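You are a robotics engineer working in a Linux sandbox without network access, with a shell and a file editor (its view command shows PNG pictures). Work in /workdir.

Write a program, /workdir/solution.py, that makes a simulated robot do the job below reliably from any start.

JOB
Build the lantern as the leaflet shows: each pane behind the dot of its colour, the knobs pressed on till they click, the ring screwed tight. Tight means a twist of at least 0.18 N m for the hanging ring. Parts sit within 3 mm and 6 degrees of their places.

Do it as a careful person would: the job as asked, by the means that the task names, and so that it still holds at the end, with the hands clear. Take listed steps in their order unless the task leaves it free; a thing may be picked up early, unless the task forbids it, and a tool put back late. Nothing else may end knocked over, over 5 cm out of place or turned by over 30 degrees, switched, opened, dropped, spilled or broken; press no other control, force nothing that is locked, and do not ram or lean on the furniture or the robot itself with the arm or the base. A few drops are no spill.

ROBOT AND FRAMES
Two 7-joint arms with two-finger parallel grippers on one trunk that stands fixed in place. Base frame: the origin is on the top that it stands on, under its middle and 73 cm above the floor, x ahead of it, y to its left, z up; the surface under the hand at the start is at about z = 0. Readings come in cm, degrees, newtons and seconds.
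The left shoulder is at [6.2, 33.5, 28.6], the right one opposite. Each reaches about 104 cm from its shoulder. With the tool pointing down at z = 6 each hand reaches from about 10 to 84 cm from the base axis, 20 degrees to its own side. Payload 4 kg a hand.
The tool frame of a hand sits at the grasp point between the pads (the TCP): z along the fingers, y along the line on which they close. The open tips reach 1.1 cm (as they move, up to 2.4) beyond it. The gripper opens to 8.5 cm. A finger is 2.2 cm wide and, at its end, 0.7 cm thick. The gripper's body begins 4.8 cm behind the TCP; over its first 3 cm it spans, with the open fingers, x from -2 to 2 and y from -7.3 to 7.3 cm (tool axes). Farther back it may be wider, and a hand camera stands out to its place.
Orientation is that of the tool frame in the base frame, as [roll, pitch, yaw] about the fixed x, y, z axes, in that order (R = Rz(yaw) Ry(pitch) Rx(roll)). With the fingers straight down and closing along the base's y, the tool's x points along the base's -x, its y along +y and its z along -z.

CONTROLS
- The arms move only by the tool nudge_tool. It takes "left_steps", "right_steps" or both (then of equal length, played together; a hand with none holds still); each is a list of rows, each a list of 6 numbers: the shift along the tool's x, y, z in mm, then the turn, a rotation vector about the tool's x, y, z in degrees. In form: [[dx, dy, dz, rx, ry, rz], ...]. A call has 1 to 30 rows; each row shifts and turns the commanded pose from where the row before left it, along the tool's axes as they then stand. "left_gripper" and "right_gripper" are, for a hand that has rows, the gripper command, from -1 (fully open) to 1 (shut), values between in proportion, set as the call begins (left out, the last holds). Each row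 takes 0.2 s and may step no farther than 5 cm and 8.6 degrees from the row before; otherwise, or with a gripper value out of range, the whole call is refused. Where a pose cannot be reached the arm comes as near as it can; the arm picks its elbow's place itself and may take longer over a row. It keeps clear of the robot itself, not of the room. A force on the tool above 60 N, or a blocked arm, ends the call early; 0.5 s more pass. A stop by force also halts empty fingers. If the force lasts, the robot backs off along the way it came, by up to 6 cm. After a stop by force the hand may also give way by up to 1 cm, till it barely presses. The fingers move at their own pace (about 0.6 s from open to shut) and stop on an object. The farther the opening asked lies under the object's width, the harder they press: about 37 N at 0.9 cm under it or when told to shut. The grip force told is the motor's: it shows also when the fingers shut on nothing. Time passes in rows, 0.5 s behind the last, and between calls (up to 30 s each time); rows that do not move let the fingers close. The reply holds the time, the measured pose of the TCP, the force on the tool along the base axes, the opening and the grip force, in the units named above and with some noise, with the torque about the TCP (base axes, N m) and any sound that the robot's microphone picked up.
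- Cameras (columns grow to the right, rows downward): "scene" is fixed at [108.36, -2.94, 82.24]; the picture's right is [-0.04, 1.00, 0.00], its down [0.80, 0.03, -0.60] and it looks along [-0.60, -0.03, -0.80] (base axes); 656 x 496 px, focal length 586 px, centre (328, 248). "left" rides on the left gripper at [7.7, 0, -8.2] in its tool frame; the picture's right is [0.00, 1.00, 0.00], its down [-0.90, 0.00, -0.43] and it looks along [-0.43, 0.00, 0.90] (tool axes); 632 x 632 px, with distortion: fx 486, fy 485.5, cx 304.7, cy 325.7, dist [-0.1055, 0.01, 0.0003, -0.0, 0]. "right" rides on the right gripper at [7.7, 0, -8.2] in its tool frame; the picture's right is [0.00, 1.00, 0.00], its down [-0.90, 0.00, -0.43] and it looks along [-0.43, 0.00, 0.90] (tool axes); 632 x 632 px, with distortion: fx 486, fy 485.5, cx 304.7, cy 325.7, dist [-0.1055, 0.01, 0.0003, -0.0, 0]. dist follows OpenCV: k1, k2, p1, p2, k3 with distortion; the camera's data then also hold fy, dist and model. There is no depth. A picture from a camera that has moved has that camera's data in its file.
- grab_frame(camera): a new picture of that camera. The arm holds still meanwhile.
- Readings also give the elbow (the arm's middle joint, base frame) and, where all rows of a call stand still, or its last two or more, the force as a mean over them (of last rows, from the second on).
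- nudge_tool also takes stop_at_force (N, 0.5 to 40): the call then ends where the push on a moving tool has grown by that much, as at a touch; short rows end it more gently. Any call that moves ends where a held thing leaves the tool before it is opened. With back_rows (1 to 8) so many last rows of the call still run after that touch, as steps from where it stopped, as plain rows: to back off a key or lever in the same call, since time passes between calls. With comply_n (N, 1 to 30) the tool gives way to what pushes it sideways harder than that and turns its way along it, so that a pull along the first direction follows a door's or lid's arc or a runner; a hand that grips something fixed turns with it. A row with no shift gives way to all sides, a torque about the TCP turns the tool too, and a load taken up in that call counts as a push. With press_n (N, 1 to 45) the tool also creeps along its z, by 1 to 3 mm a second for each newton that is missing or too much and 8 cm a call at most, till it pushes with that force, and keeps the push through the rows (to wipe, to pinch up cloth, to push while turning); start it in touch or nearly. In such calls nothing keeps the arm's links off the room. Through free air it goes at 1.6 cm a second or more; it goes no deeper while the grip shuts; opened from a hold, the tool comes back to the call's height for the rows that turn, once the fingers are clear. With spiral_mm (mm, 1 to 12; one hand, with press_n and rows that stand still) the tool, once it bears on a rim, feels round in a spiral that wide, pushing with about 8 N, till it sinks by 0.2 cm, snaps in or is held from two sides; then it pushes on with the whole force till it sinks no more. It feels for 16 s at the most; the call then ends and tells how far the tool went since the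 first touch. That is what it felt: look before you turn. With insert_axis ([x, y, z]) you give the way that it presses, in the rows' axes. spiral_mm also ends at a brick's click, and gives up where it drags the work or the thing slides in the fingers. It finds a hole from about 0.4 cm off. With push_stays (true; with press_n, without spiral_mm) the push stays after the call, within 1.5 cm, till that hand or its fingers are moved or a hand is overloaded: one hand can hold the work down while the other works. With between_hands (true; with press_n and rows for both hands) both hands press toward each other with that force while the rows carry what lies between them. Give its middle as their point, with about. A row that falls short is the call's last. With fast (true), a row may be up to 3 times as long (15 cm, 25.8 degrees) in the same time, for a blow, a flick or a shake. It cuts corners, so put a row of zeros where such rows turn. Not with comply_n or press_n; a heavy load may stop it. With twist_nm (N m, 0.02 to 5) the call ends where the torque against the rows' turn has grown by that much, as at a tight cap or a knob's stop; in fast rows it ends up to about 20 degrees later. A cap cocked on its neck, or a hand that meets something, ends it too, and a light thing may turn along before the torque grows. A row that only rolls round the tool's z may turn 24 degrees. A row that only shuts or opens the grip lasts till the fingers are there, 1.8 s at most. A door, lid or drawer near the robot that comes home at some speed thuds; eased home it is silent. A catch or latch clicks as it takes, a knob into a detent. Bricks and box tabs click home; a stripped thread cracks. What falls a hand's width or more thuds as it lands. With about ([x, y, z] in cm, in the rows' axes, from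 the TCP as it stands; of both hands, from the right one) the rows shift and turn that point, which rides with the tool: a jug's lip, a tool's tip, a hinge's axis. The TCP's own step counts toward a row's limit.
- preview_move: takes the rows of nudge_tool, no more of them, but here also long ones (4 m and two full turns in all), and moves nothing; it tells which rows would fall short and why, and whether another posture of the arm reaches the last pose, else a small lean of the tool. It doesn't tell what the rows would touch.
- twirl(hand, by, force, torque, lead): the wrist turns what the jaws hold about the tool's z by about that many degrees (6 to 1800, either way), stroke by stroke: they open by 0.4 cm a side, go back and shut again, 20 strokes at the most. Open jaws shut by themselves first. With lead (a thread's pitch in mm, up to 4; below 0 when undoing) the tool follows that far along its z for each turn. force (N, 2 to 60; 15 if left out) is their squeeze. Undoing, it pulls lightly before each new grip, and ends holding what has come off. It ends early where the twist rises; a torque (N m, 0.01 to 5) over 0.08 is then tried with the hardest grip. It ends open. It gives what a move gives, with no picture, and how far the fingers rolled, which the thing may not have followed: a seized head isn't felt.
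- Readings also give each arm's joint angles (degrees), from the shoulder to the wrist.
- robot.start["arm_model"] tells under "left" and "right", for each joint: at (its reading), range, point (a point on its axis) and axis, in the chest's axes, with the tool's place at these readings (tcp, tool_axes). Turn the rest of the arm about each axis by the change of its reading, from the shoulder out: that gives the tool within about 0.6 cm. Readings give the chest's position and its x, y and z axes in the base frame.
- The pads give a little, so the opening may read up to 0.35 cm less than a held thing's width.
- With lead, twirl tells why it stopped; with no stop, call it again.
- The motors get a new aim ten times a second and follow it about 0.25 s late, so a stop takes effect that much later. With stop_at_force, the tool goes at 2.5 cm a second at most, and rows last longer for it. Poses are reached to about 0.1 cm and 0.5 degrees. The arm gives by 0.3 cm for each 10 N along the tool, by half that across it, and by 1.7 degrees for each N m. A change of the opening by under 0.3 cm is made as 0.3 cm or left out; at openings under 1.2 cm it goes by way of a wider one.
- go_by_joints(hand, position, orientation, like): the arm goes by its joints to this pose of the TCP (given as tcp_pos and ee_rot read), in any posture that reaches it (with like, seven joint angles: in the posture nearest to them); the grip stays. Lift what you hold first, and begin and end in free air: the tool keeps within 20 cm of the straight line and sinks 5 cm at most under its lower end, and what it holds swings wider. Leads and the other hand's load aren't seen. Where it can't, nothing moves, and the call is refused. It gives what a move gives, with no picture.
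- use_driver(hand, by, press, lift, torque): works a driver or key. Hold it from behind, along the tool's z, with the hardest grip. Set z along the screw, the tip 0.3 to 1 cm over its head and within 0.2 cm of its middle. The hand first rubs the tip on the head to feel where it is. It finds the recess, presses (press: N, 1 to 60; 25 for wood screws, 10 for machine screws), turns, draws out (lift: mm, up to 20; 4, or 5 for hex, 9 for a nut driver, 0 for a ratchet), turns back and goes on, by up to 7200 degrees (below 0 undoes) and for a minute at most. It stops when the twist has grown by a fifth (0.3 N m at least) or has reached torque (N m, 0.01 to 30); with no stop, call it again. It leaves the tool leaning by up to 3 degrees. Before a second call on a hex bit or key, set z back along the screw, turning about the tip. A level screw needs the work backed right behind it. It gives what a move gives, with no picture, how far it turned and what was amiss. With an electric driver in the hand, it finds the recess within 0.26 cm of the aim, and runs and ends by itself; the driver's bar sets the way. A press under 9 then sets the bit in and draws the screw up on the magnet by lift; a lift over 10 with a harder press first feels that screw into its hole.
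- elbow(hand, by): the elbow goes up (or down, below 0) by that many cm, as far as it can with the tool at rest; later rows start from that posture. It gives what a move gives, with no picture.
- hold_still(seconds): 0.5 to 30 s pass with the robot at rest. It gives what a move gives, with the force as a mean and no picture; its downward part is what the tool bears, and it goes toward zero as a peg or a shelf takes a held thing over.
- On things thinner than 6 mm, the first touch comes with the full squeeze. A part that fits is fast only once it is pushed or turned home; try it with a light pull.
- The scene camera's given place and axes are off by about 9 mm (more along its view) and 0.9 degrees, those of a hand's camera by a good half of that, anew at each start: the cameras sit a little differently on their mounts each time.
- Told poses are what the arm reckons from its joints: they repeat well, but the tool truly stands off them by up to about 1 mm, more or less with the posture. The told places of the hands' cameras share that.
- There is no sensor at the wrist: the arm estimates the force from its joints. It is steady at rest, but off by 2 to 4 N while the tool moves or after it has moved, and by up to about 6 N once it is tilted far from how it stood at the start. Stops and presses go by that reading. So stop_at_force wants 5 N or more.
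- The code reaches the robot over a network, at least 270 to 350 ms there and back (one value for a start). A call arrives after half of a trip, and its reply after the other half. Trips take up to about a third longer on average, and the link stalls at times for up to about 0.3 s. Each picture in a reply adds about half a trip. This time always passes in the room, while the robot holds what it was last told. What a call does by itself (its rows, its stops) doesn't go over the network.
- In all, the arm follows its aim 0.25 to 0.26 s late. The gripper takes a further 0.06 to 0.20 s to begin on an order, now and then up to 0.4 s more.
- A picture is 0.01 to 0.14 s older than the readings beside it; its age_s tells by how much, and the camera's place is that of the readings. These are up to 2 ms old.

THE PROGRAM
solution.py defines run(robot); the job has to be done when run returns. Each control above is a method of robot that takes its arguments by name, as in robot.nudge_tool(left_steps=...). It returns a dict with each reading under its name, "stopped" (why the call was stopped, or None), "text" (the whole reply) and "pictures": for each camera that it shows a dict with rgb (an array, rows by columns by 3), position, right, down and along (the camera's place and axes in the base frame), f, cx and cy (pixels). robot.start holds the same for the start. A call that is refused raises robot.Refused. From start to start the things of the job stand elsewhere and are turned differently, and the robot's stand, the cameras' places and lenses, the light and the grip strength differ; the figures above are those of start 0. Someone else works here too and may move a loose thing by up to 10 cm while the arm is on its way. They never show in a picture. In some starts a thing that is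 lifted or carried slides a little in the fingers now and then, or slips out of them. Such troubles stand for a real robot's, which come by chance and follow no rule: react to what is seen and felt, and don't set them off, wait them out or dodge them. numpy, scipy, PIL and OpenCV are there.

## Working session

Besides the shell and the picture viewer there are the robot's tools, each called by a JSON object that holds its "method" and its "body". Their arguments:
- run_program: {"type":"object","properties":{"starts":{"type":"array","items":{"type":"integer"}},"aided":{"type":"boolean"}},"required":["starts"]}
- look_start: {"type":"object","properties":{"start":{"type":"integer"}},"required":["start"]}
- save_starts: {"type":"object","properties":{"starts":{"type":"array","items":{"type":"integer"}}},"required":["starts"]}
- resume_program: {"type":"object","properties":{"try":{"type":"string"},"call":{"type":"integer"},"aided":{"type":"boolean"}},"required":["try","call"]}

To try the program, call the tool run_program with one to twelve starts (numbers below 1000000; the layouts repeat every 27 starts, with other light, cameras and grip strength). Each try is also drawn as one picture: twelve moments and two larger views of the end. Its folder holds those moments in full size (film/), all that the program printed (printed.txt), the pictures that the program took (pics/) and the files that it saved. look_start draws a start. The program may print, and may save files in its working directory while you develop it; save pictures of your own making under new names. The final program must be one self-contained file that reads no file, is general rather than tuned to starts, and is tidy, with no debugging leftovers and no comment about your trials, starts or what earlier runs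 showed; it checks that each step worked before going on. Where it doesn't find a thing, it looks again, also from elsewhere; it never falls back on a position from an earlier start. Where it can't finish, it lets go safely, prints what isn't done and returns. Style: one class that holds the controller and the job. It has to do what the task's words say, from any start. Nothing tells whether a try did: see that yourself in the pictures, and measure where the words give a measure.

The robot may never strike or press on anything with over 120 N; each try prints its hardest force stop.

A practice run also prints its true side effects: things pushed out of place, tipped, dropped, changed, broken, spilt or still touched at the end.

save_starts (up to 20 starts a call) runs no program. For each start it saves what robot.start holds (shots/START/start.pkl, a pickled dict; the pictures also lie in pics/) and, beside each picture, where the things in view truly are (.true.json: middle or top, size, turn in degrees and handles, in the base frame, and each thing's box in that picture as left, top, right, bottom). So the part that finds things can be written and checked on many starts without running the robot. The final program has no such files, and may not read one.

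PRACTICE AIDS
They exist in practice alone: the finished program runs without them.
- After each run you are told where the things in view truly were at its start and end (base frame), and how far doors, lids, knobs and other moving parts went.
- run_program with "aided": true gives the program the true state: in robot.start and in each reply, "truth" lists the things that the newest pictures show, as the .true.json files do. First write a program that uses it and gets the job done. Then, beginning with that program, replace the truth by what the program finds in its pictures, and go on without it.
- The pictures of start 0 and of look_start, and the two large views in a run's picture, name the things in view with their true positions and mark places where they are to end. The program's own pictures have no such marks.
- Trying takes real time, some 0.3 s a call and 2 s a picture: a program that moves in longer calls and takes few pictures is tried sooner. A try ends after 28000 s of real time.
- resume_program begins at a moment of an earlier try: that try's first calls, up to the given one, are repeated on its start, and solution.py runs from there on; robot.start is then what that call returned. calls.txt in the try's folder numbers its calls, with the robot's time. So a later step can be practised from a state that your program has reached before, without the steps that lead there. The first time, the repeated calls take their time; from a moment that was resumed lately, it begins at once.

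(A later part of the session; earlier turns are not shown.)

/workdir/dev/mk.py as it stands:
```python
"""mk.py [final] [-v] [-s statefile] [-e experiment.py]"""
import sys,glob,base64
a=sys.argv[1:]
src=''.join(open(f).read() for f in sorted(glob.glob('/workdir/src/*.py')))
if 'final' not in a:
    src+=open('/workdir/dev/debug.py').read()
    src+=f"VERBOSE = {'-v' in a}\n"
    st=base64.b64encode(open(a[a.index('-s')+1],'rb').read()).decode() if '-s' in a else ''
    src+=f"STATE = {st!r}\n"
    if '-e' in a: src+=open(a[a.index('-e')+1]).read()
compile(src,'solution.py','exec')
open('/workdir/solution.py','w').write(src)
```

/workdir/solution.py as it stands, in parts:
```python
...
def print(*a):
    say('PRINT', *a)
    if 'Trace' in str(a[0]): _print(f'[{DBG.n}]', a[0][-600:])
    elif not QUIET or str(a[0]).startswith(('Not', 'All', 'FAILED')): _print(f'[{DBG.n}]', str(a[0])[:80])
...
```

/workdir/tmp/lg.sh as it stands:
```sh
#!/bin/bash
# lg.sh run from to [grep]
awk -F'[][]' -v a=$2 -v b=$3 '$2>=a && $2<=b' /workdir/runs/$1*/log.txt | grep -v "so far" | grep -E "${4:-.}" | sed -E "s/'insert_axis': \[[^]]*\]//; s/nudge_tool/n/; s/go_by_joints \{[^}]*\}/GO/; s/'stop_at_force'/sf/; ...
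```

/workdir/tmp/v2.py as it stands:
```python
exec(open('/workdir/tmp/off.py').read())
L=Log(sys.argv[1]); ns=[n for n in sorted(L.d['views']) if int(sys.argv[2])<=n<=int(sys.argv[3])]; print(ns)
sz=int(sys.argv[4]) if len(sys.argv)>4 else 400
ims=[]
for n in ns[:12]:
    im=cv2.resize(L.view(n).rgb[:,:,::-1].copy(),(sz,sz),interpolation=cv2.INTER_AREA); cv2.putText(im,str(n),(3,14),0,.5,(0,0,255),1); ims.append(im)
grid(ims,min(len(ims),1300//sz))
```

{"method": "run_program", "body": {"starts": [130,1014,1066,1064,1040,1030,1001,1070,1069,1073,1063,1079]}}

```text
start 130: the program ran to its end; ended at 1650 s after 637 calls; force stops 0; side effects: none; picture: runs/032_start130/film.png
truly, at the start (base frame, cm): lantern frame middle [48.1, -5.6, 7.6], turned 34.0 degrees; lantern candlestick middle [37.5, 13.9, 4.6], turned -92.0 degrees; drip pan middle [42.5, 21.3, 1.4], turned 129.0 degrees; lantern candle middle [31.1, 9.6, 3.3], turned 135.0 degrees; red lantern pane middle [65.2, -19.0, 6.8], turned 135.0 degrees; yellow lantern pane middle [66.0, -28.0, 6.8], turned 135.0 degrees; green lantern pane middle [67.2, -12.7, 6.8], turned 135.0 degrees; blue lantern pane middle [72.3, -26.0, 6.8], turned 135.0 degrees; red lantern pane middle [57.0, -27.2, 6.8], turned 135.0 degrees; yellow lantern pane middle [74.2, -19.8, 6.8], turned 135.0 degrees; green lantern pane middle [59.0, -20.9, 6.8], turned 135.0 degrees; blue lantern pane middle [64.1, -34.2, 6.8], turned 135.0 degrees; lantern roof middle [15.3, 18.0, 5.0], turned 8.0 degrees; lantern crown middle [23.0, 39.8, 0.9], turned -131.0 degrees; smoke hood middle [32.3, 22.6, 1.4], turned -42.0 degrees; acorn knob middle [69.6, -6.7, 1.9], turned 135.0 degrees
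truly, at the end (base frame, cm): lantern frame middle [48.1, -5.6, 7.6], turned 34.0 degrees; red lantern pane middle [51.5, -0.4, 7.8], turned 147.0 degrees; green lantern pane middle [53.3, -8.9, 7.8], turned -123.0 degrees; blue lantern pane middle [54.2, -4.3, 7.8], turned 102.0 degrees; lantern roof middle [48.1, -5.6, 18.1], turned 123.0 degrees; lantern crown middle [48.2, -5.5, 18.8], turned 68.0 degrees; smoke hood middle [48.1, -5.6, 20.8], turned -17.0 degrees; acorn knob middle [49.7, 2.4, 15.3], turned -19.0 degrees; acorn knob middle [40.2, -4.0, 15.3], turned -174.0 degrees; acorn knob middle [56.1, -7.1, 15.3], turned -161.0 degrees; acorn knob middle [46.6, -13.5, 15.3], turned -167.0 degrees; hanging ring middle [48.1, -5.6, 23.6], turned -97.0 degrees
[636] All parts are fitted.

start 1014: the program ran to its end; ended at 2142 s after 793 calls; force stops 0; side effects: none; picture: runs/032_start1014/film.png
truly, at the start (base frame, cm): lantern frame middle [46.9, -11.4, 7.6], turned -79.0 degrees; lantern candlestick middle [49.5, 11.2, 4.6], turned 90.0 degrees; drip pan middle [57.8, 11.8, 1.4], turned 90.0 degrees; lantern candle middle [43.0, 11.2, 3.3], turned 90.0 degrees; red lantern pane middle [48.0, -34.4, 6.8], turned 92.0 degrees; yellow lantern pane middle [42.5, -41.6, 6.8], turned 92.0 degrees; green lantern pane middle [53.7, -31.2, 6.8], turned 92.0 degrees; blue lantern pane middle [48.4, -44.4, 6.8], turned 92.0 degrees; red lantern pane middle [36.4, -34.8, 6.8], turned 92.0 degrees; yellow lantern pane middle [54.1, -41.2, 6.8], turned 92.0 degrees; green lantern pane middle [42.1, -31.6, 6.8], turned 92.0 degrees; blue lantern pane middle [36.8, -44.8, 6.8], turned 92.0 degrees; lantern roof middle [43.7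, 26.1, 5.0], turned -85.0 degrees; lantern crown middle [57.8, 20.5, 1.7], turned 90.0 degrees; smoke hood middle [58.0, 33.6, 1.4], turned -79.0 degrees; acorn knob middle [59.6, -28.5, 1.9], turned 92.0 degrees
truly, at the end (base frame, cm): lantern frame middle [46.8, -11.4, 7.6], turned -80.0 degrees; red lantern pane middle [50.2, -16.5, 7.8], turned 33.0 degrees; green lantern pane middle [41.6, -14.7, 7.8], turned 123.0 degrees; blue lantern pane middle [45.5, -17.4, 7.8], turned -12.0 degrees; yellow lantern pane middle [52.9, -12.7, 7.8], turned -102.0 degrees; lantern roof middle [46.8, -11.4, 18.1], turned -80.0 degrees; lantern crown middle [46.7, -11.4, 18.8], turned 47.0 degrees; smoke hood middle [46.7, -11.4, 20.8], turned -6.0 degrees; acorn knob middle [53.5, -16.0, 15.3], turned 166.0 degrees; acorn knob middle [51.4, -4.7, 15.3], turned -83.0 degrees; acorn knob middle [40.2, -6.8, 15.3], turned 105.0 degrees; acorn knob middle [42.2, -18.0, 15.3], turned -58.0 degrees; hanging ring middle [46.8, -11.4, 23.6], turned 38.0 degrees; orange t-shirt middle [17.4, -55.8, 3.7], its own corners (two of the hem, then the upper outer ends) [[24.1, -55.6, 0.8], [18.5, -56.0, 0.8], [14.1, -46.3, 0.7], [22.9, -63.5, 0.7]], the middle of its top edge [7.1, -54.7, 0.8], 21% lying open; small wash basket middle [17.0, -54.8, 3.3], turned 90.0 degrees
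[191] green pane: something is in the way: stopped in row 4 (right hand): the held thi
[494] knob: something is in the way: stopped in row 10 (right hand): the held thing le
[595] crown: a swing was cut short: stopped (left hand): the held thing left the tool;
[648] smoke hood: something is in the way: stopped in row 5 (left hand): the held thin
[793] All parts are fitted.

start 1066: the program ran to its end; ended at 2132 s after 789 calls; force stops 0; side effects: none; picture: runs/032_start1066/film.png
truly, at the start (base frame, cm): lantern frame middle [45.5, -2.4, 7.6], turned 168.0 degrees; lantern candlestick middle [30.1, 17.5, 4.6], turned 21.0 degrees; drip pan middle [39.6, 20.9, 1.4], turned 135.0 degrees; lantern candle middle [29.6, 10.0, 3.3], turned 135.0 degrees; red lantern pane middle [65.2, -19.0, 6.8], turned 135.0 degrees; yellow lantern pane middle [66.0, -28.0, 6.8], turned 135.0 degrees; green lantern pane middle [67.2, -12.7, 6.8], turned 135.0 degrees; blue lantern pane middle [72.3, -26.0, 6.8], turned 135.0 degrees; red lantern pane middle [57.0, -27.2, 6.8], turned 135.0 degrees; yellow lantern pane middle [74.2, -19.8, 6.8], turned 135.0 degrees; green lantern pane middle [59.0, -20.9, 6.8], turned 135.0 degrees; blue lantern pane middle [64.1, -34.2, 6.8], turned 135.0 degrees; lantern roof middle [11.7, 16.8, 5.0], turned -136.0 degrees; lantern crown middle [26.7, 24.4, 1.7], turned 28.0 degrees; smoke hood middle [21.4, 29.1, 1.4], turned -150.0 degrees; acorn knob middle [69.6, -6.7, 1.9], turned 135.0 degrees
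truly, at the end (base frame, cm): lantern frame middle [45.6, -2.4, 7.6], turned 168.0 degrees; yellow lantern pane middle [49.2, 2.6, 7.8], turned -35.0 degrees; red lantern pane middle [51.7, -1.4, 7.8], turned 100.0 degrees; blue lantern pane middle [50.7, -5.9, 7.8], turned -125.0 degrees; lantern roof middle [45.6, -2.4, 18.1], turned 77.0 degrees; lantern crown middle [45.7, -2.4, 18.8], turned -131.0 degrees; smoke hood middle [45.7, -2.4, 20.8], turned 54.0 degrees; acorn knob middle [52.4, 2.0, 15.3], turned 144.0 degrees; acorn knob middle [41.2, 4.4, 15.3], turned -168.0 degrees; acorn knob middle [38.8, -6.8, 15.3], turned 86.0 degrees; acorn knob middle [50.0, -9.2, 15.3], turned -59.0 degrees; hanging ring middle [45.6, -2.4, 23.6], turned -101.0 degrees
[241] red pane: something is in the way: stopped in row 4 (right hand): the held thing
[375] roof: something is in the way: stopped in row 3 (left hand): the held thing left
[787] All parts are fitted.

start 1064: the program ran to its end; ended at 1874 s after 701 calls; force stops 0; side effects: none; picture: runs/032_start1064/film.png
truly, at the start (base frame, cm): lantern frame middle [48.6, -1.0, 7.6], turned -19.0 degrees; lantern candlestick middle [32.8, 18.3, 4.6], turned 56.0 degrees; drip pan middle [41.5, 19.4, 1.4], turned 131.0 degrees; lantern candle middle [30.7, 9.2, 3.3], turned 131.0 degrees; red lantern pane middle [65.2, -19.0, 6.8], turned 135.0 degrees; yellow lantern pane middle [66.0, -28.0, 6.8], turned 135.0 degrees; green lantern pane middle [67.2, -12.7, 6.8], turned 135.0 degrees; blue lantern pane middle [72.3, -26.0, 6.8], turned 135.0 degrees; red lantern pane middle [57.0, -27.2, 6.8], turned 135.0 degrees; yellow lantern pane middle [74.2, -19.8, 6.8], turned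 135.0 degrees; green lantern pane middle [59.0, -20.9, 6.8], turned 135.0 degrees; blue lantern pane middle [64.1, -34.2, 6.8], turned 135.0 degrees; lantern roof middle [18.5, 14.4, 5.0], turned -140.0 degrees; lantern crown middle [21.9, 40.5, 0.9], turned 95.0 degrees; smoke hood middle [27.0, 26.7, 1.4], turned 19.0 degrees; acorn knob middle [70.2, -5.3, 1.5], turned -159.0 degrees
truly, at the end (base frame, cm): lantern frame middle [48.6, -1.0, 7.6], turned -19.0 degrees; red lantern pane middle [54.8, -0.5, 7.8], turned -86.0 degrees; green lantern pane middle [48.2, 5.2, 7.8], turned 3.0 degrees; yellow lantern pane middle [52.7, 3.7, 7.8], turned 139.0 degrees; blue lantern pane middle [53.3, -5.1, 7.8], turned 49.0 degrees; lantern roof middle [48.6, -1.0, 18.1], turned 160.0 degrees; lantern crown middle [48.6, -1.0, 18.8], turned 136.0 degrees; smoke hood middle [48.6, -0.9, 20.8], turned -143.0 degrees; acorn knob middle [45.1, 6.3, 15.3], turned 45.0 degrees; acorn knob middle [52.2, -8.2, 15.3], turned -63.0 degrees; acorn knob middle [41.4, -4.5, 15.3], turned 94.0 degrees; acorn knob middle [55.9, 2.6, 15.3], turned -117.0 degrees; hanging ring middle [48.6, -1.0, 23.6], turned 155.0 degrees
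[98] drip pan: the fingers met something
[102] drip pan: it is not where it was seen before
[699] All parts are fitted.

start 1040: the program ran to its end; ended at 1858 s after 702 calls; force stops 0; side effects: none; picture: runs/032_start1040/film.png
truly, at the start (base frame, cm): lantern frame middle [46.5, -1.4, 7.6], turned -14.0 degrees; lantern candlestick middle [33.4, 13.1, 4.6], turned -102.0 degrees; drip pan middle [39.1, 22.7, 1.4], turned 37.0 degrees; lantern candle middle [27.5, 7.7, 3.3], turned 162.0 degrees; red lantern pane middle [64.9, -18.2, 6.8], turned 137.0 degrees; yellow lantern pane middle [66.1, -27.2, 6.8], turned 137.0 degrees; green lantern pane middle [66.6, -11.9, 6.8], turned 137.0 degrees; blue lantern pane middle [72.3, -24.9, 6.8], turned 137.0 degrees; red lantern pane middle [57.0, -26.7, 6.8], turned 137.0 degrees; yellow lantern pane middle [74.0, -18.6, 6.8], turned 137.0 degrees; green lantern pane middle [58.8, -20.4, 6.8], turned 137.0 degrees; blue lantern pane middle [64.4, -33.5, 6.8], turned 137.0 degrees; lantern roof middle [13.4, 17.6, 5.0], turned 26.0 degrees; lantern crown middle [20.6, 38.7, 0.9], turned 149.0 degrees; smoke hood middle [26.0, 30.3, 1.4], turned -126.0 degrees; acorn knob middle [68.9, -5.7, 1.9], turned 137.0 degrees
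truly, at the end (base frame, cm): lantern frame middle [46.5, -1.4, 7.6], turned -14.0 degrees; yellow lantern pane middle [50.2, 3.6, 7.8], turned 143.0 degrees; green lantern pane middle [47.5, -7.5, 7.8], turned -172.0 degrees; blue lantern pane middle [41.6, 2.4, 7.8], turned -127.0 degrees; red lantern pane middle [52.7, -0.4, 7.8], turned 97.0 degrees; green lantern pane middle [45.7, 4.7, 7.8], turned 8.0 degrees; blue lantern pane middle [51.6, -5.1, 7.8], turned -127.0 degrees; lantern roof middle [46.5, -1.4, 18.1], turned 165.0 degrees; lantern crown middle [46.6, -1.3, 18.8], turned -15.0 degrees; smoke hood middle [46.6, -1.3, 20.8], turned 107.0 degrees; acorn knob middle [39.6, -5.5, 15.3], turned -63.0 degrees; acorn knob middle [42.4, 5.6, 15.3], turned -167.0 degrees; acorn knob middle [50.7, -8.3, 15.3], turned -137.0 degrees; acorn knob middle [53.5, 2.8, 15.3], turned -146.0 degrees; hanging ring middle [46.5, -1.4, 23.6], turned 144.0 degrees
[490] knob: it is out of reach
[701] All parts are fitted.

start 1030: the program ran to its end; ended at 1734 s after 646 calls; force stops 0; side effects: none; picture: runs/032_start1030/film.png
truly, at the start (base frame, cm): lantern frame middle [52.4, -10.0, 7.6], turned 28.0 degrees; lantern candlestick middle [50.5, 9.4, 4.6], turned 153.0 degrees; drip pan middle [60.1, 9.7, 1.4], turned 93.0 degrees; lantern candle middle [45.4, 8.2, 3.3], turned 93.0 degrees; red lantern pane middle [47.7, -34.5, 6.8], turned 90.0 degrees; yellow lantern pane middle [41.9, -41.5, 6.8], turned 90.0 degrees; green lantern pane middle [53.5, -31.5, 6.8], turned 90.0 degrees; blue lantern pane middle [47.7, -44.5, 6.8], turned 90.0 degrees; red lantern pane middle [36.1, -34.5, 6.8], turned 90.0 degrees; yellow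 lantern pane middle [53.5, -41.5, 6.8], turned 90.0 degrees; green lantern pane middle [41.9, -31.5, 6.8], turned 90.0 degrees; blue lantern pane middle [36.1, -44.5, 6.8], turned 90.0 degrees; lantern roof middle [42.7, 31.7, 4.9], turned -81.0 degrees; lantern crown middle [57.7, 39.3, 0.9], turned -15.0 degrees; smoke hood middle [60.8, 19.7, 1.4], turned 68.0 degrees; acorn knob middle [59.5, -29.0, 1.9], turned 90.0 degrees
truly, at the end (base frame, cm): lantern frame middle [52.4, -10.2, 7.6], turned 27.0 degrees; yellow lantern pane middle [52.8, -16.4, 7.8], turned -176.0 degrees; green lantern pane middle [57.1, -14.2, 7.8], turned -131.0 degrees; blue lantern pane middle [58.5, -9.7, 7.8], turned 94.0 degrees; lantern roof middle [52.4, -10.2, 18.1], turned -154.0 degrees; lantern crown middle [52.4, -10.2, 18.8], turned -162.0 degrees; smoke hood middle [52.4, -10.2, 20.8], turned 40.0 degrees; acorn knob middle [44.7, -7.7, 15.3], turned 4.0 degrees; acorn knob middle [54.9, -2.5, 15.3], turned -64.0 degrees; acorn knob middle [49.8, -17.9, 15.3], turned 71.0 degrees; acorn knob middle [60.0, -12.8, 15.3], turned 27.0 degrees; hanging ring middle [52.4, -10.2, 23.6], turned -115.0 degrees; orange t-shirt middle [17.4, -55.8, 3.7], its own corners (two of the hem, then the upper outer ends) [[24.1, -55.6, 0.8], [18.5, -56.0, 0.8], [14.1, -46.3, 0.7], [22.9, -63.5, 0.7]], the middle of its top edge [7.1, -54.7, 0.8], 21% lying open; small wash basket middle [17.0, -54.8, 3.3], turned 90.0 degrees
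[67] candlestick: it is not where it was seen before
[646] All parts are fitted.

start 1001: the program ran to its end; ended at 1944 s after 745 calls; force stops 0; side effects: none; picture: runs/032_start1001/film.png
truly, at the start (base frame, cm): lantern frame middle [47.8, -9.9, 7.6], turned -135.0 degrees; lantern candlestick middle [33.0, 2.6, 1.9], turned 4.0 degrees; drip pan middle [57.8, 11.8, 1.4], turned 90.0 degrees; lantern candle middle [44.8, 13.8, 3.3], turned 163.0 degrees; red lantern pane middle [47.7, -34.5, 6.8], turned 90.0 degrees; yellow lantern pane middle [41.9, -41.5, 6.8], turned 90.0 degrees; green lantern pane middle [53.5, -31.5, 6.8], turned 90.0 degrees; blue lantern pane middle [47.7, -44.5, 6.8], turned 90.0 degrees; red lantern pane middle [36.1, -34.5, 6.8], turned 90.0 degrees; yellow lantern pane middle [53.5, -41.5, 6.8], turned 90.0 degrees; green lantern pane middle [41.9, -31.5, 6.8], turned 90.0 degrees; blue lantern pane middle [36.1, -44.5, 6.8], turned 90.0 degrees; lantern roof middle [38.8, 33.7, 4.9], turned -52.0 degrees; lantern crown middle [37.6, 17.3, 1.7], turned 123.0 degrees; smoke hood middle [55.6, 31.7, 1.4], turned 174.0 degrees; acorn knob middle [61.3, -29.9, 1.5], turned -144.0 degrees
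truly, at the end (base frame, cm): lantern frame middle [56.4, -14.1, 7.6], turned -139.0 degrees; red lantern pane middle [53.7, -19.7, 7.8], turned 154.0 degrees; yellow lantern pane middle [58.3, -20.0, 7.8], turned 19.0 degrees; green lantern pane middle [61.9, -16.8, 7.8], turned 64.0 degrees; lantern roof middle [56.4, -14.1, 18.1], turned 41.0 degrees; lantern crown middle [56.4, -14.1, 18.8], turned 32.0 degrees; smoke hood middle [56.4, -14.1, 20.8], turned -138.0 degrees; acorn knob middle [64.5, -14.6, 15.3], turned -133.0 degrees; acorn knob middle [55.9, -22.2, 15.3], turned -105.0 degrees; acorn knob middle [56.9, -6.0, 15.3], turned 112.0 degrees; acorn knob middle [48.3, -13.6, 15.3], turned -141.0 degrees; hanging ring middle [56.4, -14.1, 23.6], turned 128.0 degrees; orange t-shirt middle [17.4, -55.8, 3.7], its own corners (two of the hem, then the upper outer ends) [[24.1, -55.6, 0.8], [18.5, -56.0, 0.8], [14.1, -46.3, 0.7], [22.9, -63.5, 0.7]], the middle of its top edge [7.1, -54.7, 0.8], 21% lying open; small wash basket middle [17.0, -54.8, 3.3], turned 90.0 degrees
[95] candlestick: no place for it can be reached
[744] All parts are fitted.

start 1070: the program ran to its end; ended at 2104 s after 767 calls; force stops 0; side effects: none; picture: runs/032_start1070/film.png
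truly, at the start (base frame, cm): lantern frame middle [45.9, -5.5, 7.6], turned -146.0 degrees; lantern candlestick middle [36.5, 13.3, 4.6], turned 96.0 degrees; drip pan middle [39.6, 20.9, 1.4], turned 135.0 degrees; lantern candle middle [30.3, 6.4, 3.3], turned -72.0 degrees; red lantern pane middle [65.2, -19.0, 6.8], turned 135.0 degrees; yellow lantern pane middle [66.0, -28.0, 6.8], turned 135.0 degrees; green lantern pane middle [67.2, -12.7, 6.8], turned 135.0 degrees; blue lantern pane middle [72.3, -26.0, 6.8], turned 135.0 degrees; red lantern pane middle [57.0, -27.2, 6.8], turned 135.0 degrees; yellow lantern pane middle [74.2, -19.8, 6.8], turned 135.0 degrees; green lantern pane middle [59.0, -20.9, 6.8], turned 135.0 degrees; blue lantern pane middle [64.1, -34.2, 6.8], turned 135.0 degrees; lantern roof middle [17.2, 21.3, 5.0], turned 137.0 degrees; lantern crown middle [31.3, 26.0, 1.7], turned -168.0 degrees; smoke hood middle [20.2, 40.2, 0.6], turned 66.0 degrees; acorn knob middle [69.6, -6.7, 1.9], turned 135.0 degrees
truly, at the end (base frame, cm): lantern frame middle [45.9, -5.5, 7.6], turned -146.0 degrees; red lantern pane middle [49.3, -0.4, 7.8], turned -34.0 degrees; yellow lantern pane middle [47.1, -11.6, 7.8], turned -169.0 degrees; green lantern pane middle [51.1, -8.9, 7.8], turned -124.0 degrees; blue lantern pane middle [39.9, -6.7, 7.8], turned 101.0 degrees; red lantern pane middle [42.5, -10.7, 7.8], turned 146.0 degrees; blue lantern pane middle [52.0, -4.3, 7.8], turned -79.0 degrees; lantern roof middle [45.9, -5.5, 18.1], turned -57.0 degrees; lantern crown middle [45.9, -5.5, 18.8], turned -77.0 degrees; smoke hood middle [45.9, -5.5, 20.8], turned 136.0 degrees; acorn knob middle [47.5, 2.4, 15.3], turned -93.0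 degrees; acorn knob middle [38.0, -3.9, 15.3], turned -72.0 degrees; acorn knob middle [53.9, -7.1, 15.3], turned -123.0 degrees; acorn knob middle [44.3, -13.5, 15.3], turned -81.0 degrees; hanging ring middle [45.9, -5.5, 23.6], turned -101.0 degrees; lantern leaflet middle [26.2, -24.7, 13.3], turned 129.0 degrees
[238] red pane: something is in the way: stopped in row 4 (right hand): the held thing
[378] roof: the lantern is nowhere to be seen
[453] knob: something is in the way: stopped in row 13 (right hand): the held thing le
[767] All parts are fitted.

start 1069: the program ran to its end; ended at 2055 s after 746 calls; force stops 0; side effects: none; picture: runs/032_start1069/film.png
truly, at the start (base frame, cm): lantern frame middle [46.4, -3.0, 7.6], turned -5.0 degrees; lantern candlestick middle [41.4, 11.8, 1.9], turned 52.0 degrees; drip pan middle [39.6, 20.9, 1.4], turned 135.0 degrees; lantern candle middle [34.2, 16.8, 3.3], turned 53.0 degrees; red lantern pane middle [65.2, -19.0, 6.8], turned 135.0 degrees; yellow lantern pane middle [66.0, -28.0, 6.8], turned 135.0 degrees; green lantern pane middle [67.2, -12.7, 6.8], turned 135.0 degrees; blue lantern pane middle [72.3, -26.0, 6.8], turned 135.0 degrees; red lantern pane middle [57.0, -27.2, 6.8], turned 135.0 degrees; yellow lantern pane middle [74.2, -19.8, 6.8], turned 135.0 degrees; green lantern pane middle [59.0, -20.9, 6.8], turned 135.0 degrees; blue lantern pane middle [64.1, -34.2, 6.8], turned 135.0 degrees; lantern roof middle [20.2, 19.4, 5.0], turned 135.0 degrees; lantern crown middle [29.8, 25.4, 1.7], turned -54.0 degrees; smoke hood middle [25.7, 40.9, 1.1], turned -134.0 degrees; acorn knob middle [69.6, -6.7, 1.9], turned 135.0 degrees
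truly, at the end (base frame, cm): lantern frame middle [46.5, -3.0, 7.6], turned -5.0 degrees; red lantern pane middle [52.4, -1.2, 7.8], turned 107.0 degrees; yellow lantern pane middle [49.4, 2.4, 7.8], turned 152.0 degrees; green lantern pane middle [48.4, -8.9, 7.8], turned 18.0 degrees; blue lantern pane middle [52.1, -5.9, 7.8], turned 62.0 degrees; lantern roof middle [46.5, -3.0, 18.1], turned -96.0 degrees; lantern crown middle [46.6, -3.1, 18.8], turned 136.0 degrees; smoke hood middle [46.6, -3.1, 20.8], turned 31.0 degrees; acorn knob middle [52.8, 2.2, 15.3], turned -73.0 degrees; acorn knob middle [41.3, 3.2, 15.3], turned 129.0 degrees; acorn knob middle [51.7, -9.2, 15.3], turned -98.0 degrees; acorn knob middle [40.3, -8.2, 15.3], turned -126.0 degrees; hanging ring middle [46.5, -3.0, 23.6], turned -116.0 degrees
[92] candlestick: it is not where it was seen before
[551] knob: it is out of reach
[746] All parts are fitted.

start 1073: the program ran to its end; ended at 1795 s after 670 calls; force stops 0; side effects: none; picture: runs/032_start1073/film.png
truly, at the start (base frame, cm): lantern frame middle [46.4, 1.6, 7.6], turned -139.0 degrees; lantern candlestick middle [34.2, 14.6, 4.6], turned 135.0 degrees; drip pan middle [38.2, 22.1, 1.4], turned -40.0 degrees; lantern candle middle [29.6, 10.0, 3.3], turned 135.0 degrees; red lantern pane middle [65.1, -18.8, 6.8], turned 133.0 degrees; yellow lantern pane middle [65.7, -27.9, 6.8], turned 133.0 degrees; green lantern pane middle [67.2, -12.6, 6.8], turned 133.0 degrees; blue lantern pane middle [71.9, -26.0, 6.8], turned 133.0 degrees; red lantern pane middle [56.6, -26.8, 6.8], turned 133.0 degrees; yellow lantern pane middle [74.1, -19.9, 6.8], turned 133.0 degrees; green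 lantern pane middle [58.8, -20.6, 6.8], turned 133.0 degrees; blue lantern pane middle [63.5, -34.0, 6.8], turned 133.0 degrees; lantern roof middle [20.2, 17.5, 5.0], turned 122.0 degrees; lantern crown middle [32.4, 30.0, 1.7], turned -59.0 degrees; smoke hood middle [24.3, 38.6, 1.2], turned -139.0 degrees; acorn knob middle [69.8, -6.7, 1.9], turned 133.0 degrees
truly, at the end (base frame, cm): lantern frame middle [46.4, 1.6, 7.6], turned -138.0 degrees; yellow lantern pane middle [48.5, -4.2, 7.8], turned 19.0 degrees; blue lantern pane middle [52.3, 3.6, 7.8], turned 109.0 degrees; green lantern pane middle [52.1, -1.1, 7.8], turned 64.0 degrees; lantern roof middle [46.4, 1.6, 18.1], turned -139.0 degrees; lantern crown middle [46.5, 1.6, 18.8], turned 162.0 degrees; smoke hood middle [46.5, 1.6, 20.8], turned 30.0 degrees; acorn knob middle [46.9, 9.7, 15.3], turned 84.0 degrees; acorn knob middle [46.0, -6.5, 15.3], turned -99.0 degrees; acorn knob middle [54.5, 1.1, 15.3], turned -144.0 degrees; acorn knob middle [38.4, 2.1, 15.3], turned 180.0 degrees; hanging ring middle [46.4, 1.6, 23.6], turned -94.0 degrees; lantern leaflet middle [26.7, -24.3, 13.3], turned 138.0 degrees
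[167] green pane: something is in the way: stopped in row 4 (right hand): the held thi
[670] All parts are fitted.

start 1063: the program ran to its end; ended at 1665 s after 656 calls; force stops 0; side effects: none; picture: runs/032_start1063/film.png
truly, at the start (base frame, cm): lantern frame middle [48.9, 6.5, 7.6], turned 51.0 degrees; lantern candlestick middle [32.7, 11.5, 4.6], turned -127.0 degrees; drip pan middle [39.6, 20.9, 1.4], turned 135.0 degrees; lantern candle middle [27.9, 13.2, 3.3], turned -129.0 degrees; red lantern pane middle [65.2, -19.0, 6.8], turned 135.0 degrees; yellow lantern pane middle [66.0, -28.0, 6.8], turned 135.0 degrees; green lantern pane middle [67.2, -12.7, 6.8], turned 135.0 degrees; blue lantern pane middle [72.3, -26.0, 6.8], turned 135.0 degrees; red lantern pane middle [57.0, -27.2, 6.8], turned 135.0 degrees; yellow lantern pane middle [74.2, -19.8, 6.8], turned 135.0 degrees; green lantern pane middle [59.0, -20.9, 6.8], turned 135.0 degrees; blue lantern pane middle [64.1, -34.2, 6.8], turned 135.0 degrees; lantern roof middle [15.3, 18.7, 5.0], turned 162.0 degrees; lantern crown middle [31.7, 25.3, 1.7], turned 148.0 degrees; smoke hood middle [20.1, 40.4, 0.6], turned -136.0 degrees; acorn knob middle [69.6, -6.7, 1.9], turned 135.0 degrees
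truly, at the end (base frame, cm): lantern frame middle [49.0, 6.5, 7.6], turned 51.0 degrees; yellow lantern pane middle [52.0, 1.1, 7.8], turned -152.0 degrees; green lantern pane middle [54.9, 4.8, 7.8], turned -107.0 degrees; blue lantern pane middle [54.4, 9.5, 7.8], turned -62.0 degrees; lantern roof middle [49.0, 6.5, 18.1], turned -129.0 degrees; lantern crown middle [49.0, 6.5, 18.8], turned -146.0 degrees; smoke hood middle [49.0, 6.5, 20.8], turned -92.0 degrees; acorn knob middle [40.9, 5.6, 15.3], turned -174.0 degrees; acorn knob middle [49.9, -1.5, 15.3], turned -36.0 degrees; acorn knob middle [48.1, 14.6, 15.3], turned 44.0 degrees; acorn knob middle [57.0, 7.4, 15.3], turned 144.0 degrees; hanging ring middle [49.0, 6.5, 23.6], turned -106.0 degrees
[656] All parts are fitted.

start 1079: the program ran to its end; ended at 2063 s after 743 calls; force stops 0; side effects: none; picture: runs/032_start1079/film.png
truly, at the start (base frame, cm): lantern frame middle [46.5, -2.0, 7.6], turned 19.0 degrees; lantern candlestick middle [40.9, 8.9, 2.5], turned 35.0 degrees; drip pan middle [41.2, 20.7, 1.4], turned -113.0 degrees; lantern candle middle [29.6, 14.1, 3.3], turned -166.0 degrees; red lantern pane middle [65.2, -19.0, 6.8], turned 135.0 degrees; yellow lantern pane middle [66.0, -28.0, 6.8], turned 135.0 degrees; green lantern pane middle [67.2, -12.7, 6.8], turned 135.0 degrees; blue lantern pane middle [72.3, -26.0, 6.8], turned 135.0 degrees; red lantern pane middle [57.0, -27.2, 6.8], turned 135.0 degrees; yellow lantern pane middle [74.2, -19.8, 6.8], turned 135.0 degrees; green lantern pane middle [59.0, -20.9, 6.8], turned 135.0 degrees; blue lantern pane middle [64.1, -34.2, 6.8], turned 135.0 degrees; lantern roof middle [14.4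, 16.8, 5.0], turned -155.0 degrees; lantern crown middle [37.2, 27.3, 1.7], turned 133.0 degrees; smoke hood middle [21.9, 32.0, 1.4], turned -64.0 degrees; acorn knob middle [69.6, -6.7, 1.9], turned 135.0 degrees
truly, at the end (base frame, cm): lantern frame middle [46.6, -2.0, 7.6], turned 19.0 degrees; red lantern pane middle [51.2, 2.1, 7.8], turned -49.0 degrees; green lantern pane middle [50.7, -6.7, 7.8], turned -139.0 degrees; blue lantern pane middle [52.7, -2.4, 7.8], turned 86.0 degrees; lantern roof middle [46.6, -2.0, 18.1], turned -72.0 degrees; lantern crown middle [46.6, -2.0, 18.8], turned -149.0 degrees; smoke hood middle [46.6, -2.0, 20.8], turned 19.0 degrees; acorn knob middle [53.8, -5.6, 15.3], turned -161.0 degrees; acorn knob middle [39.3, 1.6, 15.3], turned 176.0 degrees; acorn knob middle [50.2, 5.2, 15.3], turned 65.0 degrees; acorn knob middle [43.0, -9.3, 15.3], turned -99.0 degrees; hanging ring middle [46.6, -2.0, 23.6], turned -117.0 degrees
[85] candlestick: it is out of reach
[740] All parts are fitted.
```

```bash
cd /workdir; for r in runs/032_*; do echo $r $(grep -c "= push_home" $r/log.txt) $(grep "= twist_borne" $r/log.txt | awk '{print $4}' | tr '\n' ' ') "| leant:" $(grep -c "leant" $r/log.txt) "| thud:" $(grep TEXT $r/log.txt | grep -c thud) "| click:" $(grep TEXT $r/log.txt | grep -cE "snap|click") "| shove:" $(grep -c "= shove" $r/log.txt); done; W=170 tmp/lg.sh 032_start1070 340 420 '=|PRINT|frame v' | head -60
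```

```text
runs/032_start1001 4 0.03 0.03 0.39 0.46 | leant: 0 | thud: 0 | click: 4 | shove: 0
runs/032_start1014 4 0.45 0.48 | leant: 0 | thud: 2 | click: 4 | shove: 0
runs/032_start1030 4 0.52 0.56 | leant: 0 | thud: 0 | click: 4 | shove: 0
runs/032_start1040 4 0.38 0.44 | leant: 0 | thud: 0 | click: 4 | shove: 0
runs/032_start1063 4 0.52 0.33 | leant: 0 | thud: 0 | click: 4 | shove: 0
runs/032_start1064 4 0.36 0.53 | leant: 0 | thud: 0 | click: 4 | shove: 0
runs/032_start1066 4 0.36 0.34 | leant: 0 | thud: 0 | click: 4 | shove: 0
runs/032_start1069 4 0.38 0.44 | leant: 0 | thud: 0 | click: 4 | shove: 0
runs/032_start1070 4 0.37 0.48 | leant: 0 | thud: 1 | click: 4 | shove: 0
runs/032_start1073 4 0.48 0.48 | leant: 0 | thud: 0 | click: 4 | shove: 0
runs/032_start1079 4 0.45 0.45 | leant: 0 | thud: 0 | click: 4 | shove: 0
runs/032_start130 4 0.32 0.46 | leant: 0 | thud: 0 | click: 4 | shove: 0
[340] = slide_on yellow pane short [ 0.04 -0.02 -0.13] 
[343] fit#477 frame v[343] q 0.85 d [-0.04 -0.02 0.01] [ 0. -0. -0.] -> (45.86 -5.54 0.01 tilt 0.0 yaw 33.5 ax -147)
[343] = sits yellow pane True (44.72 0.51 1.81 tilt 0.6 yaw -169.4 ax 8) q 0.83 views 1 off [ 0.03 0.02 -0. ] 
[343] = install yellow pane 
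[343] = plan roof cost 1.48 left h 5.2 hold [ 2.6 -0. 5.85] axis [-0.5 -0. -0.87] 
[355] = clasp roof width 3.2 hold [2.64 0.02 6.03] 
[356] = take roof width 3.2 hold [2.64 0.02 6.03] 
[359] fit#485 frame v[359] q 0.61 d [ 0.02 0.16 -0. ] [-0. 0.1 -0.2] -> (45.88 -5.38 -0.00 tilt 0.1 yaw 33.3 ax 11)
[362] fit#488 frame v[359 362] q 0.58 d [-0.01 0.02 0.03] [-0. 0.1 0.2] -> (45.87 -5.36 0.03 tilt 0.1 yaw 33.5 ax 20)
[363] = aim 
[366] = slide_on roof short [0.05 0.49 1.23] 
[370] fit#491 frame v[370] q 0.23 d [-0.15 0.05 0.01] [0. 0. 1.1] -> (45.73 -5.30 0.01 tilt 0.0 yaw 34.6 ax -3)
[372] fit#492 frame v[372] q 0.00 d [0. 0. 0.] [0. 0. 0.] -> (45.87 -5.36 0.00 tilt 0.0 yaw 33.5 ax 0)
[374] fit#493 frame v[374] q 0.00 d [0. 0. 0.] [0. 0. 0.] -> (45.87 -5.36 0.00 tilt 0.0 yaw 33.5 ax 0)
[376] fit#494 frame v[376] q 0.00 d [0. 0. 0.] [0. 0. 0.] -> (45.87 -5.36 0.00 tilt 0.0 yaw 33.5 ax 0)
[378] fit#495 frame v[378] q 0.27 d [-0.02 -0.12 -0. ] [ 0. -0. -0.] -> (45.85 -5.48 -0.00 tilt 0.0 yaw 33.5 ax -98)
[378] PRINT roof: the lantern is nowhere to be seen
[383] = slide_on roof short [0.01 0.09 0.52] 
[385] = set_down 
[385] = let_go 
[388] fit#498 frame v[388] q 0.90 d [-0.06 -0.1 -0.01] [-0. 0. -0.2] -> (45.81 -5.46 -0.01 tilt 0.0 yaw 33.4 ax 10)
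[388] = find_lantern 
[388] = plan roof cost 1.70 left h 5.2 hold [2.6 0. 5.85] axis [-0.5 0. -0.87] 
[398] = clasp roof width 3.2 hold [2.71 0.01 6.02] 
[399] = take roof width 3.2 hold [2.71 0.01 6.02] 
[402] fit#505 frame v[402] q 0.88 d [ 0.15 -0.11 0.03] [-0. -0. 0.1] -> (45.96 -5.56 0.03 tilt 0.0 yaw 33.4 ax 110)
[405] fit#508 frame v[402 405] q 0.83 d [0.01 0. 0.04] [-0. -0. -0.] -> (45.97 -5.56 0.04 tilt 0.0 yaw 33.4 ax 101)
[406] = aim 
[407] = slide_on roof short [-0.02 0.02 -0. ] 
[410] fit#509 frame v[410] q 0.79 d [-0.05 0.03 0.03] [ 0. 0. -0.1] -> (45.92 -5.53 0.03 tilt 0.0 yaw 33.4 ax -10)
[410] = sits roof True (45.94 -5.65 13.91 tilt 0.6 yaw -146.8 ax -108) q 0.55 views 1 off [ 0.01 -0.12 0. ] 
[410] = install roof 
[410] = plan knob None 
[410] = plan knob None 
[410] = plan knob None 
[410] = plan knob None 
[410] = plan knob cost 1.35 right h 1.07 hold [ 0. -1.07 1.86] axis [-0. 1. -0.] 
```

```bash
cd /workdir && python3 tmp/v2.py 032_start1070 350 415 320
```

```text
[352, 359, 362, 370, 372, 374, 376, 378, 381, 388, 391, 395, 402, 405, 410]
```

View /workdir/tmp/s.png

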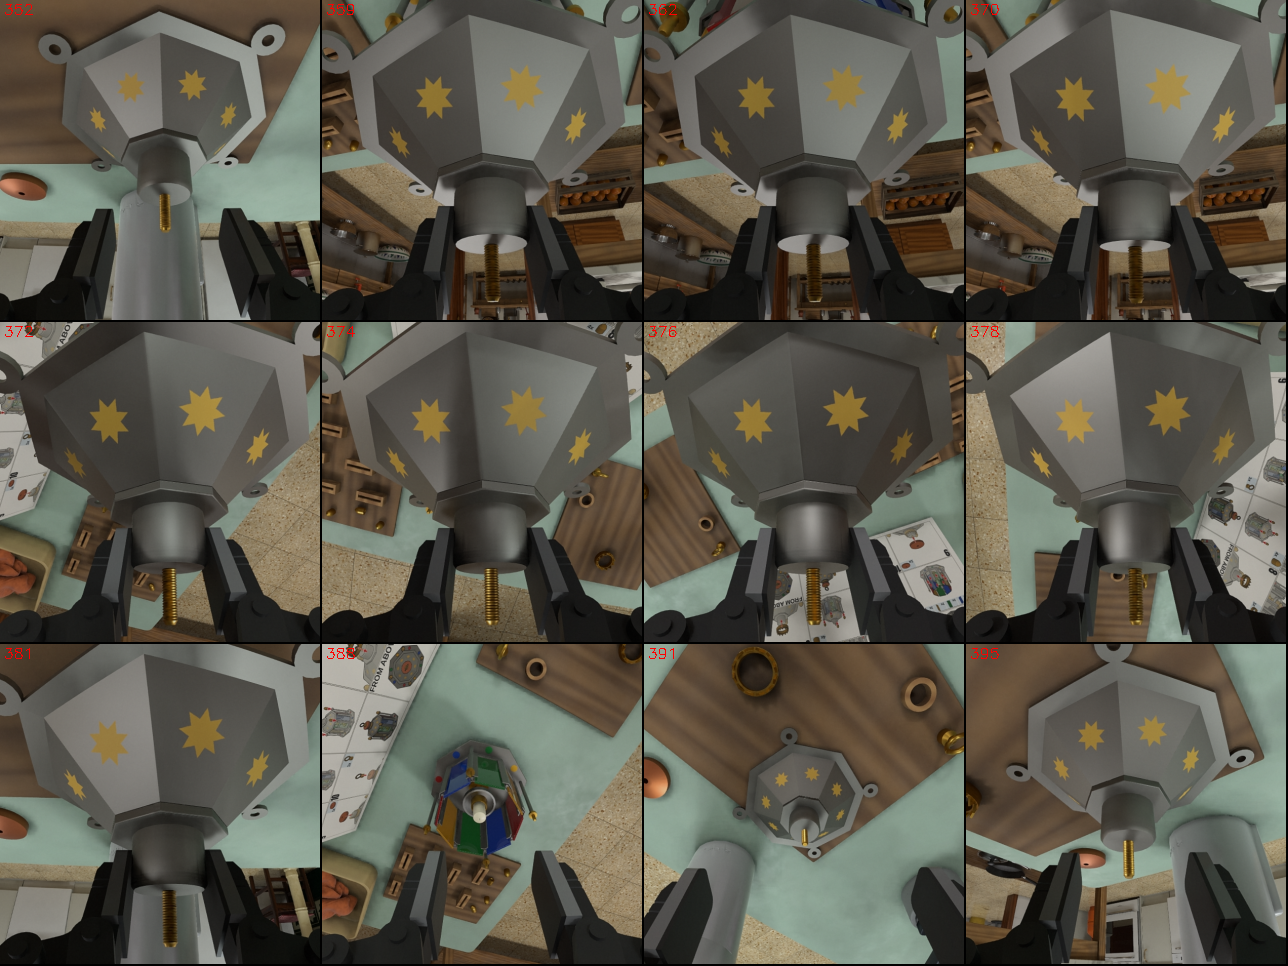

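```bash
cd /workdir && echo roof slides; grep -h "= slide_on roof" runs/02[346]_*/log.txt runs/032_*/log.txt | sed -E 's/.*short \[ *([^]]*)\].*/\1/' | awk '{n++; if ($3>0.65) m++} END {print n, m}'; W=175 tmp/lg.sh 032_start1001 64 135 '= (take|set_down|aim|find_lantern|slide_on|let_go|sits)|PRINT|frame v|FORCE|TEXT' | head -40; python3 tmp/v2.py 032_start1001 60 125 320
```

```text
roof slides
49 1
[71] = take candlestick width 2.68 hold [-6.63 -0. 2.96] 
[78] n {sf: 7.0} t 234.2 [57.19 40.93 7.1] [-179.1 -74.9 89.2] F [0.1 2.1 3.5] T [-0.7 -0.52 0.16] w 2.68 stopped in row 12 (left hand): FORCE
[78] = slide_on candlestick short [ 0.02 0.09 -0.07] 
[80] = set_down 
[92] = take candlestick width 2.68 hold [-0.01 0. 8.03] 
[95] fit#283 frame v[95] q 0.00 d [0. 0. 0.] [0. 0. 0.] -> (47.88 -9.84 0.00 tilt 0.0 yaw 45.4 ax 0)
[95] fit#284 frame v[95] q 0.89 d [-0.04 -0.16 0.02] [ 0. -0.1 -0.7] -> (56.36 -14.16 0.02 tilt 0.1 yaw 41.3 ax -173)
[95] fit#285 frame v[95] q 0.89 d [0.01 0. 0.01] [ 0. -0. 0.] -> (56.37 -14.16 0.04 tilt 0.1 yaw 41.3 ax -175)
[95] fit#286 frame v[95] q 0.89 d [0.36 0.24 0.03] [ 0. -0.1 2.3] -> (56.36 -14.16 0.03 tilt 0.1 yaw 41.3 ax -174)
[95] fit#287 frame v[95] q 0.89 d [0.01 0. 0.01] [-0. -0. 0.] -> (56.37 -14.16 0.04 tilt 0.1 yaw 41.3 ax -177)
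[95] fit#288 frame v[95] q 0.89 d [-0.04 -0.16 0.03] [ 0. -0.1 -3.7] -> (56.36 -14.16 0.03 tilt 0.1 yaw 41.3 ax -175)
[95] fit#289 frame v[95] q 0.89 d [ 0.01 -0. 0.01] [-0. -0. 0.] -> (56.37 -14.16 0.04 tilt 0.1 yaw 41.3 ax -177)
[95] fit#290 frame v[95] q 0.89 d [0.36 0.24 0.03] [ 0. -0.1 5.3] -> (56.36 -14.16 0.03 tilt 0.1 yaw 41.3 ax -171)
[95] fit#291 frame v[95] q 0.89 d [0.01 0. 0.01] [ 0. -0. 0.] -> (56.37 -14.16 0.04 tilt 0.1 yaw 41.3 ax -175)
[95] PRINT candlestick: no place for it can be reached
[100] n {sf: 7.0} t 304.6 [57.17 42.07 7.93] [180.0 -0.2 90.0] F [0.1 1.8 -0.2] T [-0.24 -0.16 0.12] w 2.68 stopped in row 12 (left hand): FORCE
[100] = slide_on candlestick short [ 0.03 0.06 -0.1 ] 
[102] = set_down 
[102] = let_go 
[114] = take candlestick width 2.68 hold [-1.8 0.02 7.77] 
[117] fit#300 frame v[117] q 0.93 d [ 0.05 -0. 0. ] [ 0. -0.1 0.1] -> (56.42 -14.16 0.00 tilt 0.1 yaw 41.4 ax -159)
[120] fit#303 frame v[117 120] q 0.88 d [-0.03 0. 0.04] [ 0.1 -0.2 -0.1] -> (56.38 -14.16 0.04 tilt 0.2 yaw 41.3 ax -146)
[121] = aim 
[122] n {sf: 7.0} t 363.0 [56.21 -13.95 9.73] [-179.7 -15.2 -48.6] F [-0.6 1.3 1.1] T [-0.21 -0.32 0.22] w 2.68 stopped in row 11 (left hand): FORCE
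[122] = slide_on candlestick short [ 0.05 0.01 -0.08] 
[125] fit#304 frame v[125] q 0.83 d [-0.03 -0.01 0.04] [ 0.1 -0.2 0.1] -> (56.35 -14.17 0.04 tilt 0.2 yaw 41.4 ax -151)
[125] = sits candlestick True (56.39 -14.17 1.83 tilt 0.9 yaw 56.4 ax -67) q 0.94 views 1 off [ 0.04 0. -0.01] 
[63, 67, 76, 84, 88, 95, 98, 106, 110, 117, 120, 125]
```

View /workdir/tmp/s.png

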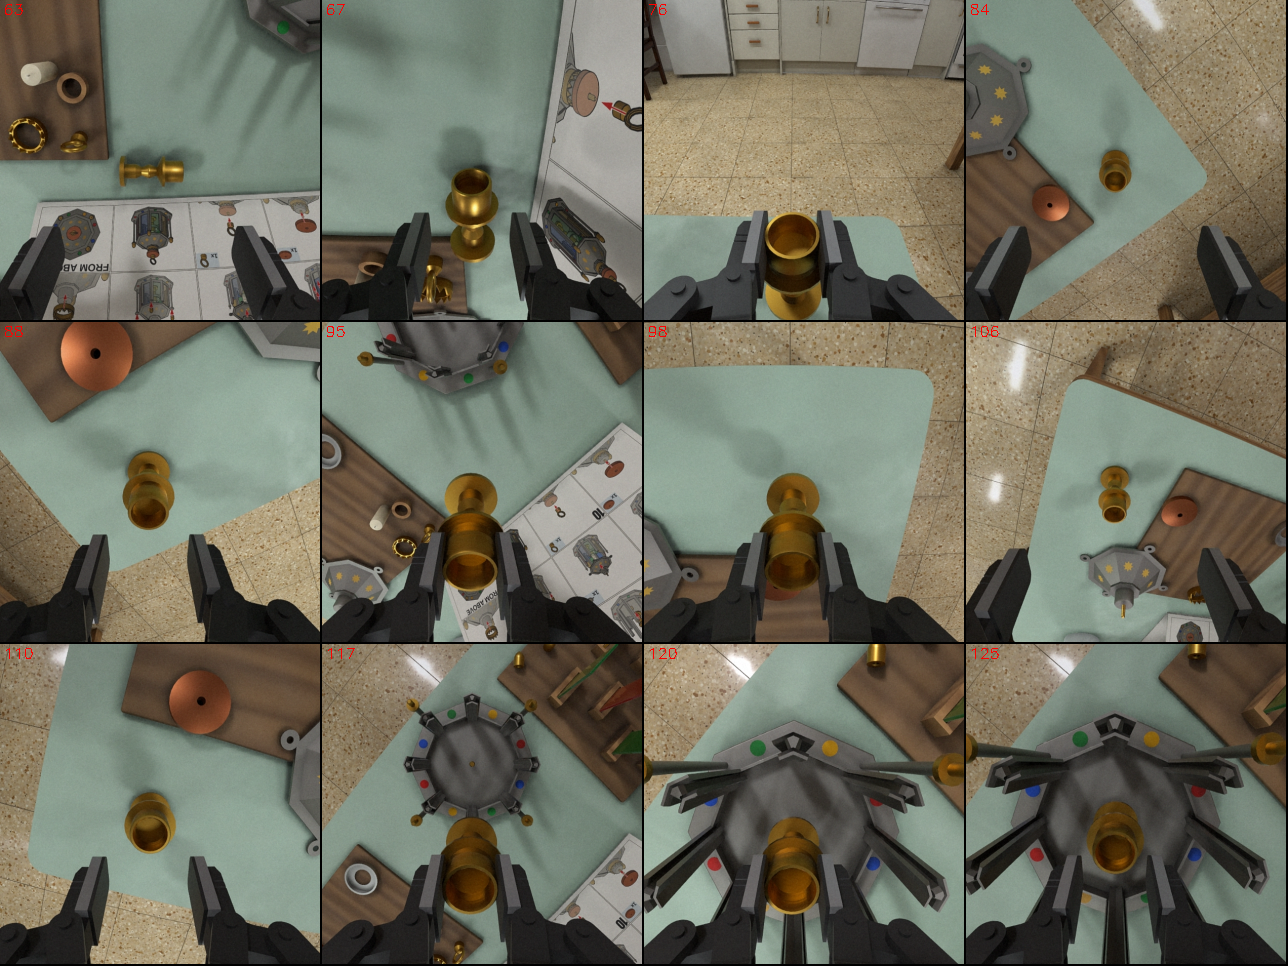

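```bash
cd /workdir && diff -r src tmp/src_bak_027 && python3 dev/mk.py final && wc -l solution.py && python3 - <<'EOF'
import ast,re,collections
s=open('/workdir/solution.py').read(); t=ast.parse(s)
words=collections.Counter(re.findall(r'\w+',s))
print('classes',[n.name for n in ast.walk(t) if isinstance(n,ast.ClassDef)])
print('unused defs',[n.name for n in ast.walk(t) if isinstance(n,ast.FunctionDef) and words[n.name]<2])
print('unused globals',[x.id for n in t.body if isinstance(n,ast.Assign) for g in n.targets for x in ast.walk(g) if isinstance(x,ast.Name) and words[x.id]<2])
for f in ast.walk(t):
    if isinstance(f,ast.FunctionDef):
        st={x.id for x in ast.walk(f) if isinstance(x,ast.Name) and isinstance(x.ctx,ast.Store)}|{a.arg for a in f.args.args}
        ld={x.id for x in ast.walk(f) if isinstance(x,ast.Name) and isinstance(x.ctx,ast.Load)}
        if st-ld-{'_','self'}: print('unused in',f.name,st-ld-{'_','self'})
print('longest',max(map(len,s.split('\n'))))
EOF
grep -nE "open\(|pickle|truth|imread|imwrite|DBG|print\(|sleep" solution.py; grep -n "#" solution.py
```

```text
1887 solution.py
classes ['LanternBuilder']
unused defs ['__init__']
unused globals []
longest 120
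1861:            print(f'{subject}: {trouble}')
1882:            print(f'Not sure: {doubt}.')
1883:        print(f'Not fitted: {", ".join(missing)}.' if missing else 'All parts are fitted.')
23:# ---------------------------------------------------------------- poses
102:# ---------------------------------------------------------------- shapes
347:# ---------------------------------------------------------------- the hand
379:# ---------------------------------------------------------------- pictures
710:# ---------------------------------------------------------------- the arm
829:# ---------------------------------------------------------------- the job
860:    # ------------------------------------------------------------ what is where
918:    # ------------------------------------------------------------ moving
1040:    # ------------------------------------------------------------ looking
1251:    # ------------------------------------------------------------ planning
1477:    # ------------------------------------------------------------ handling
1649:    # ------------------------------------------------------------ fastening
1766:    # ------------------------------------------------------------ the steps
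```

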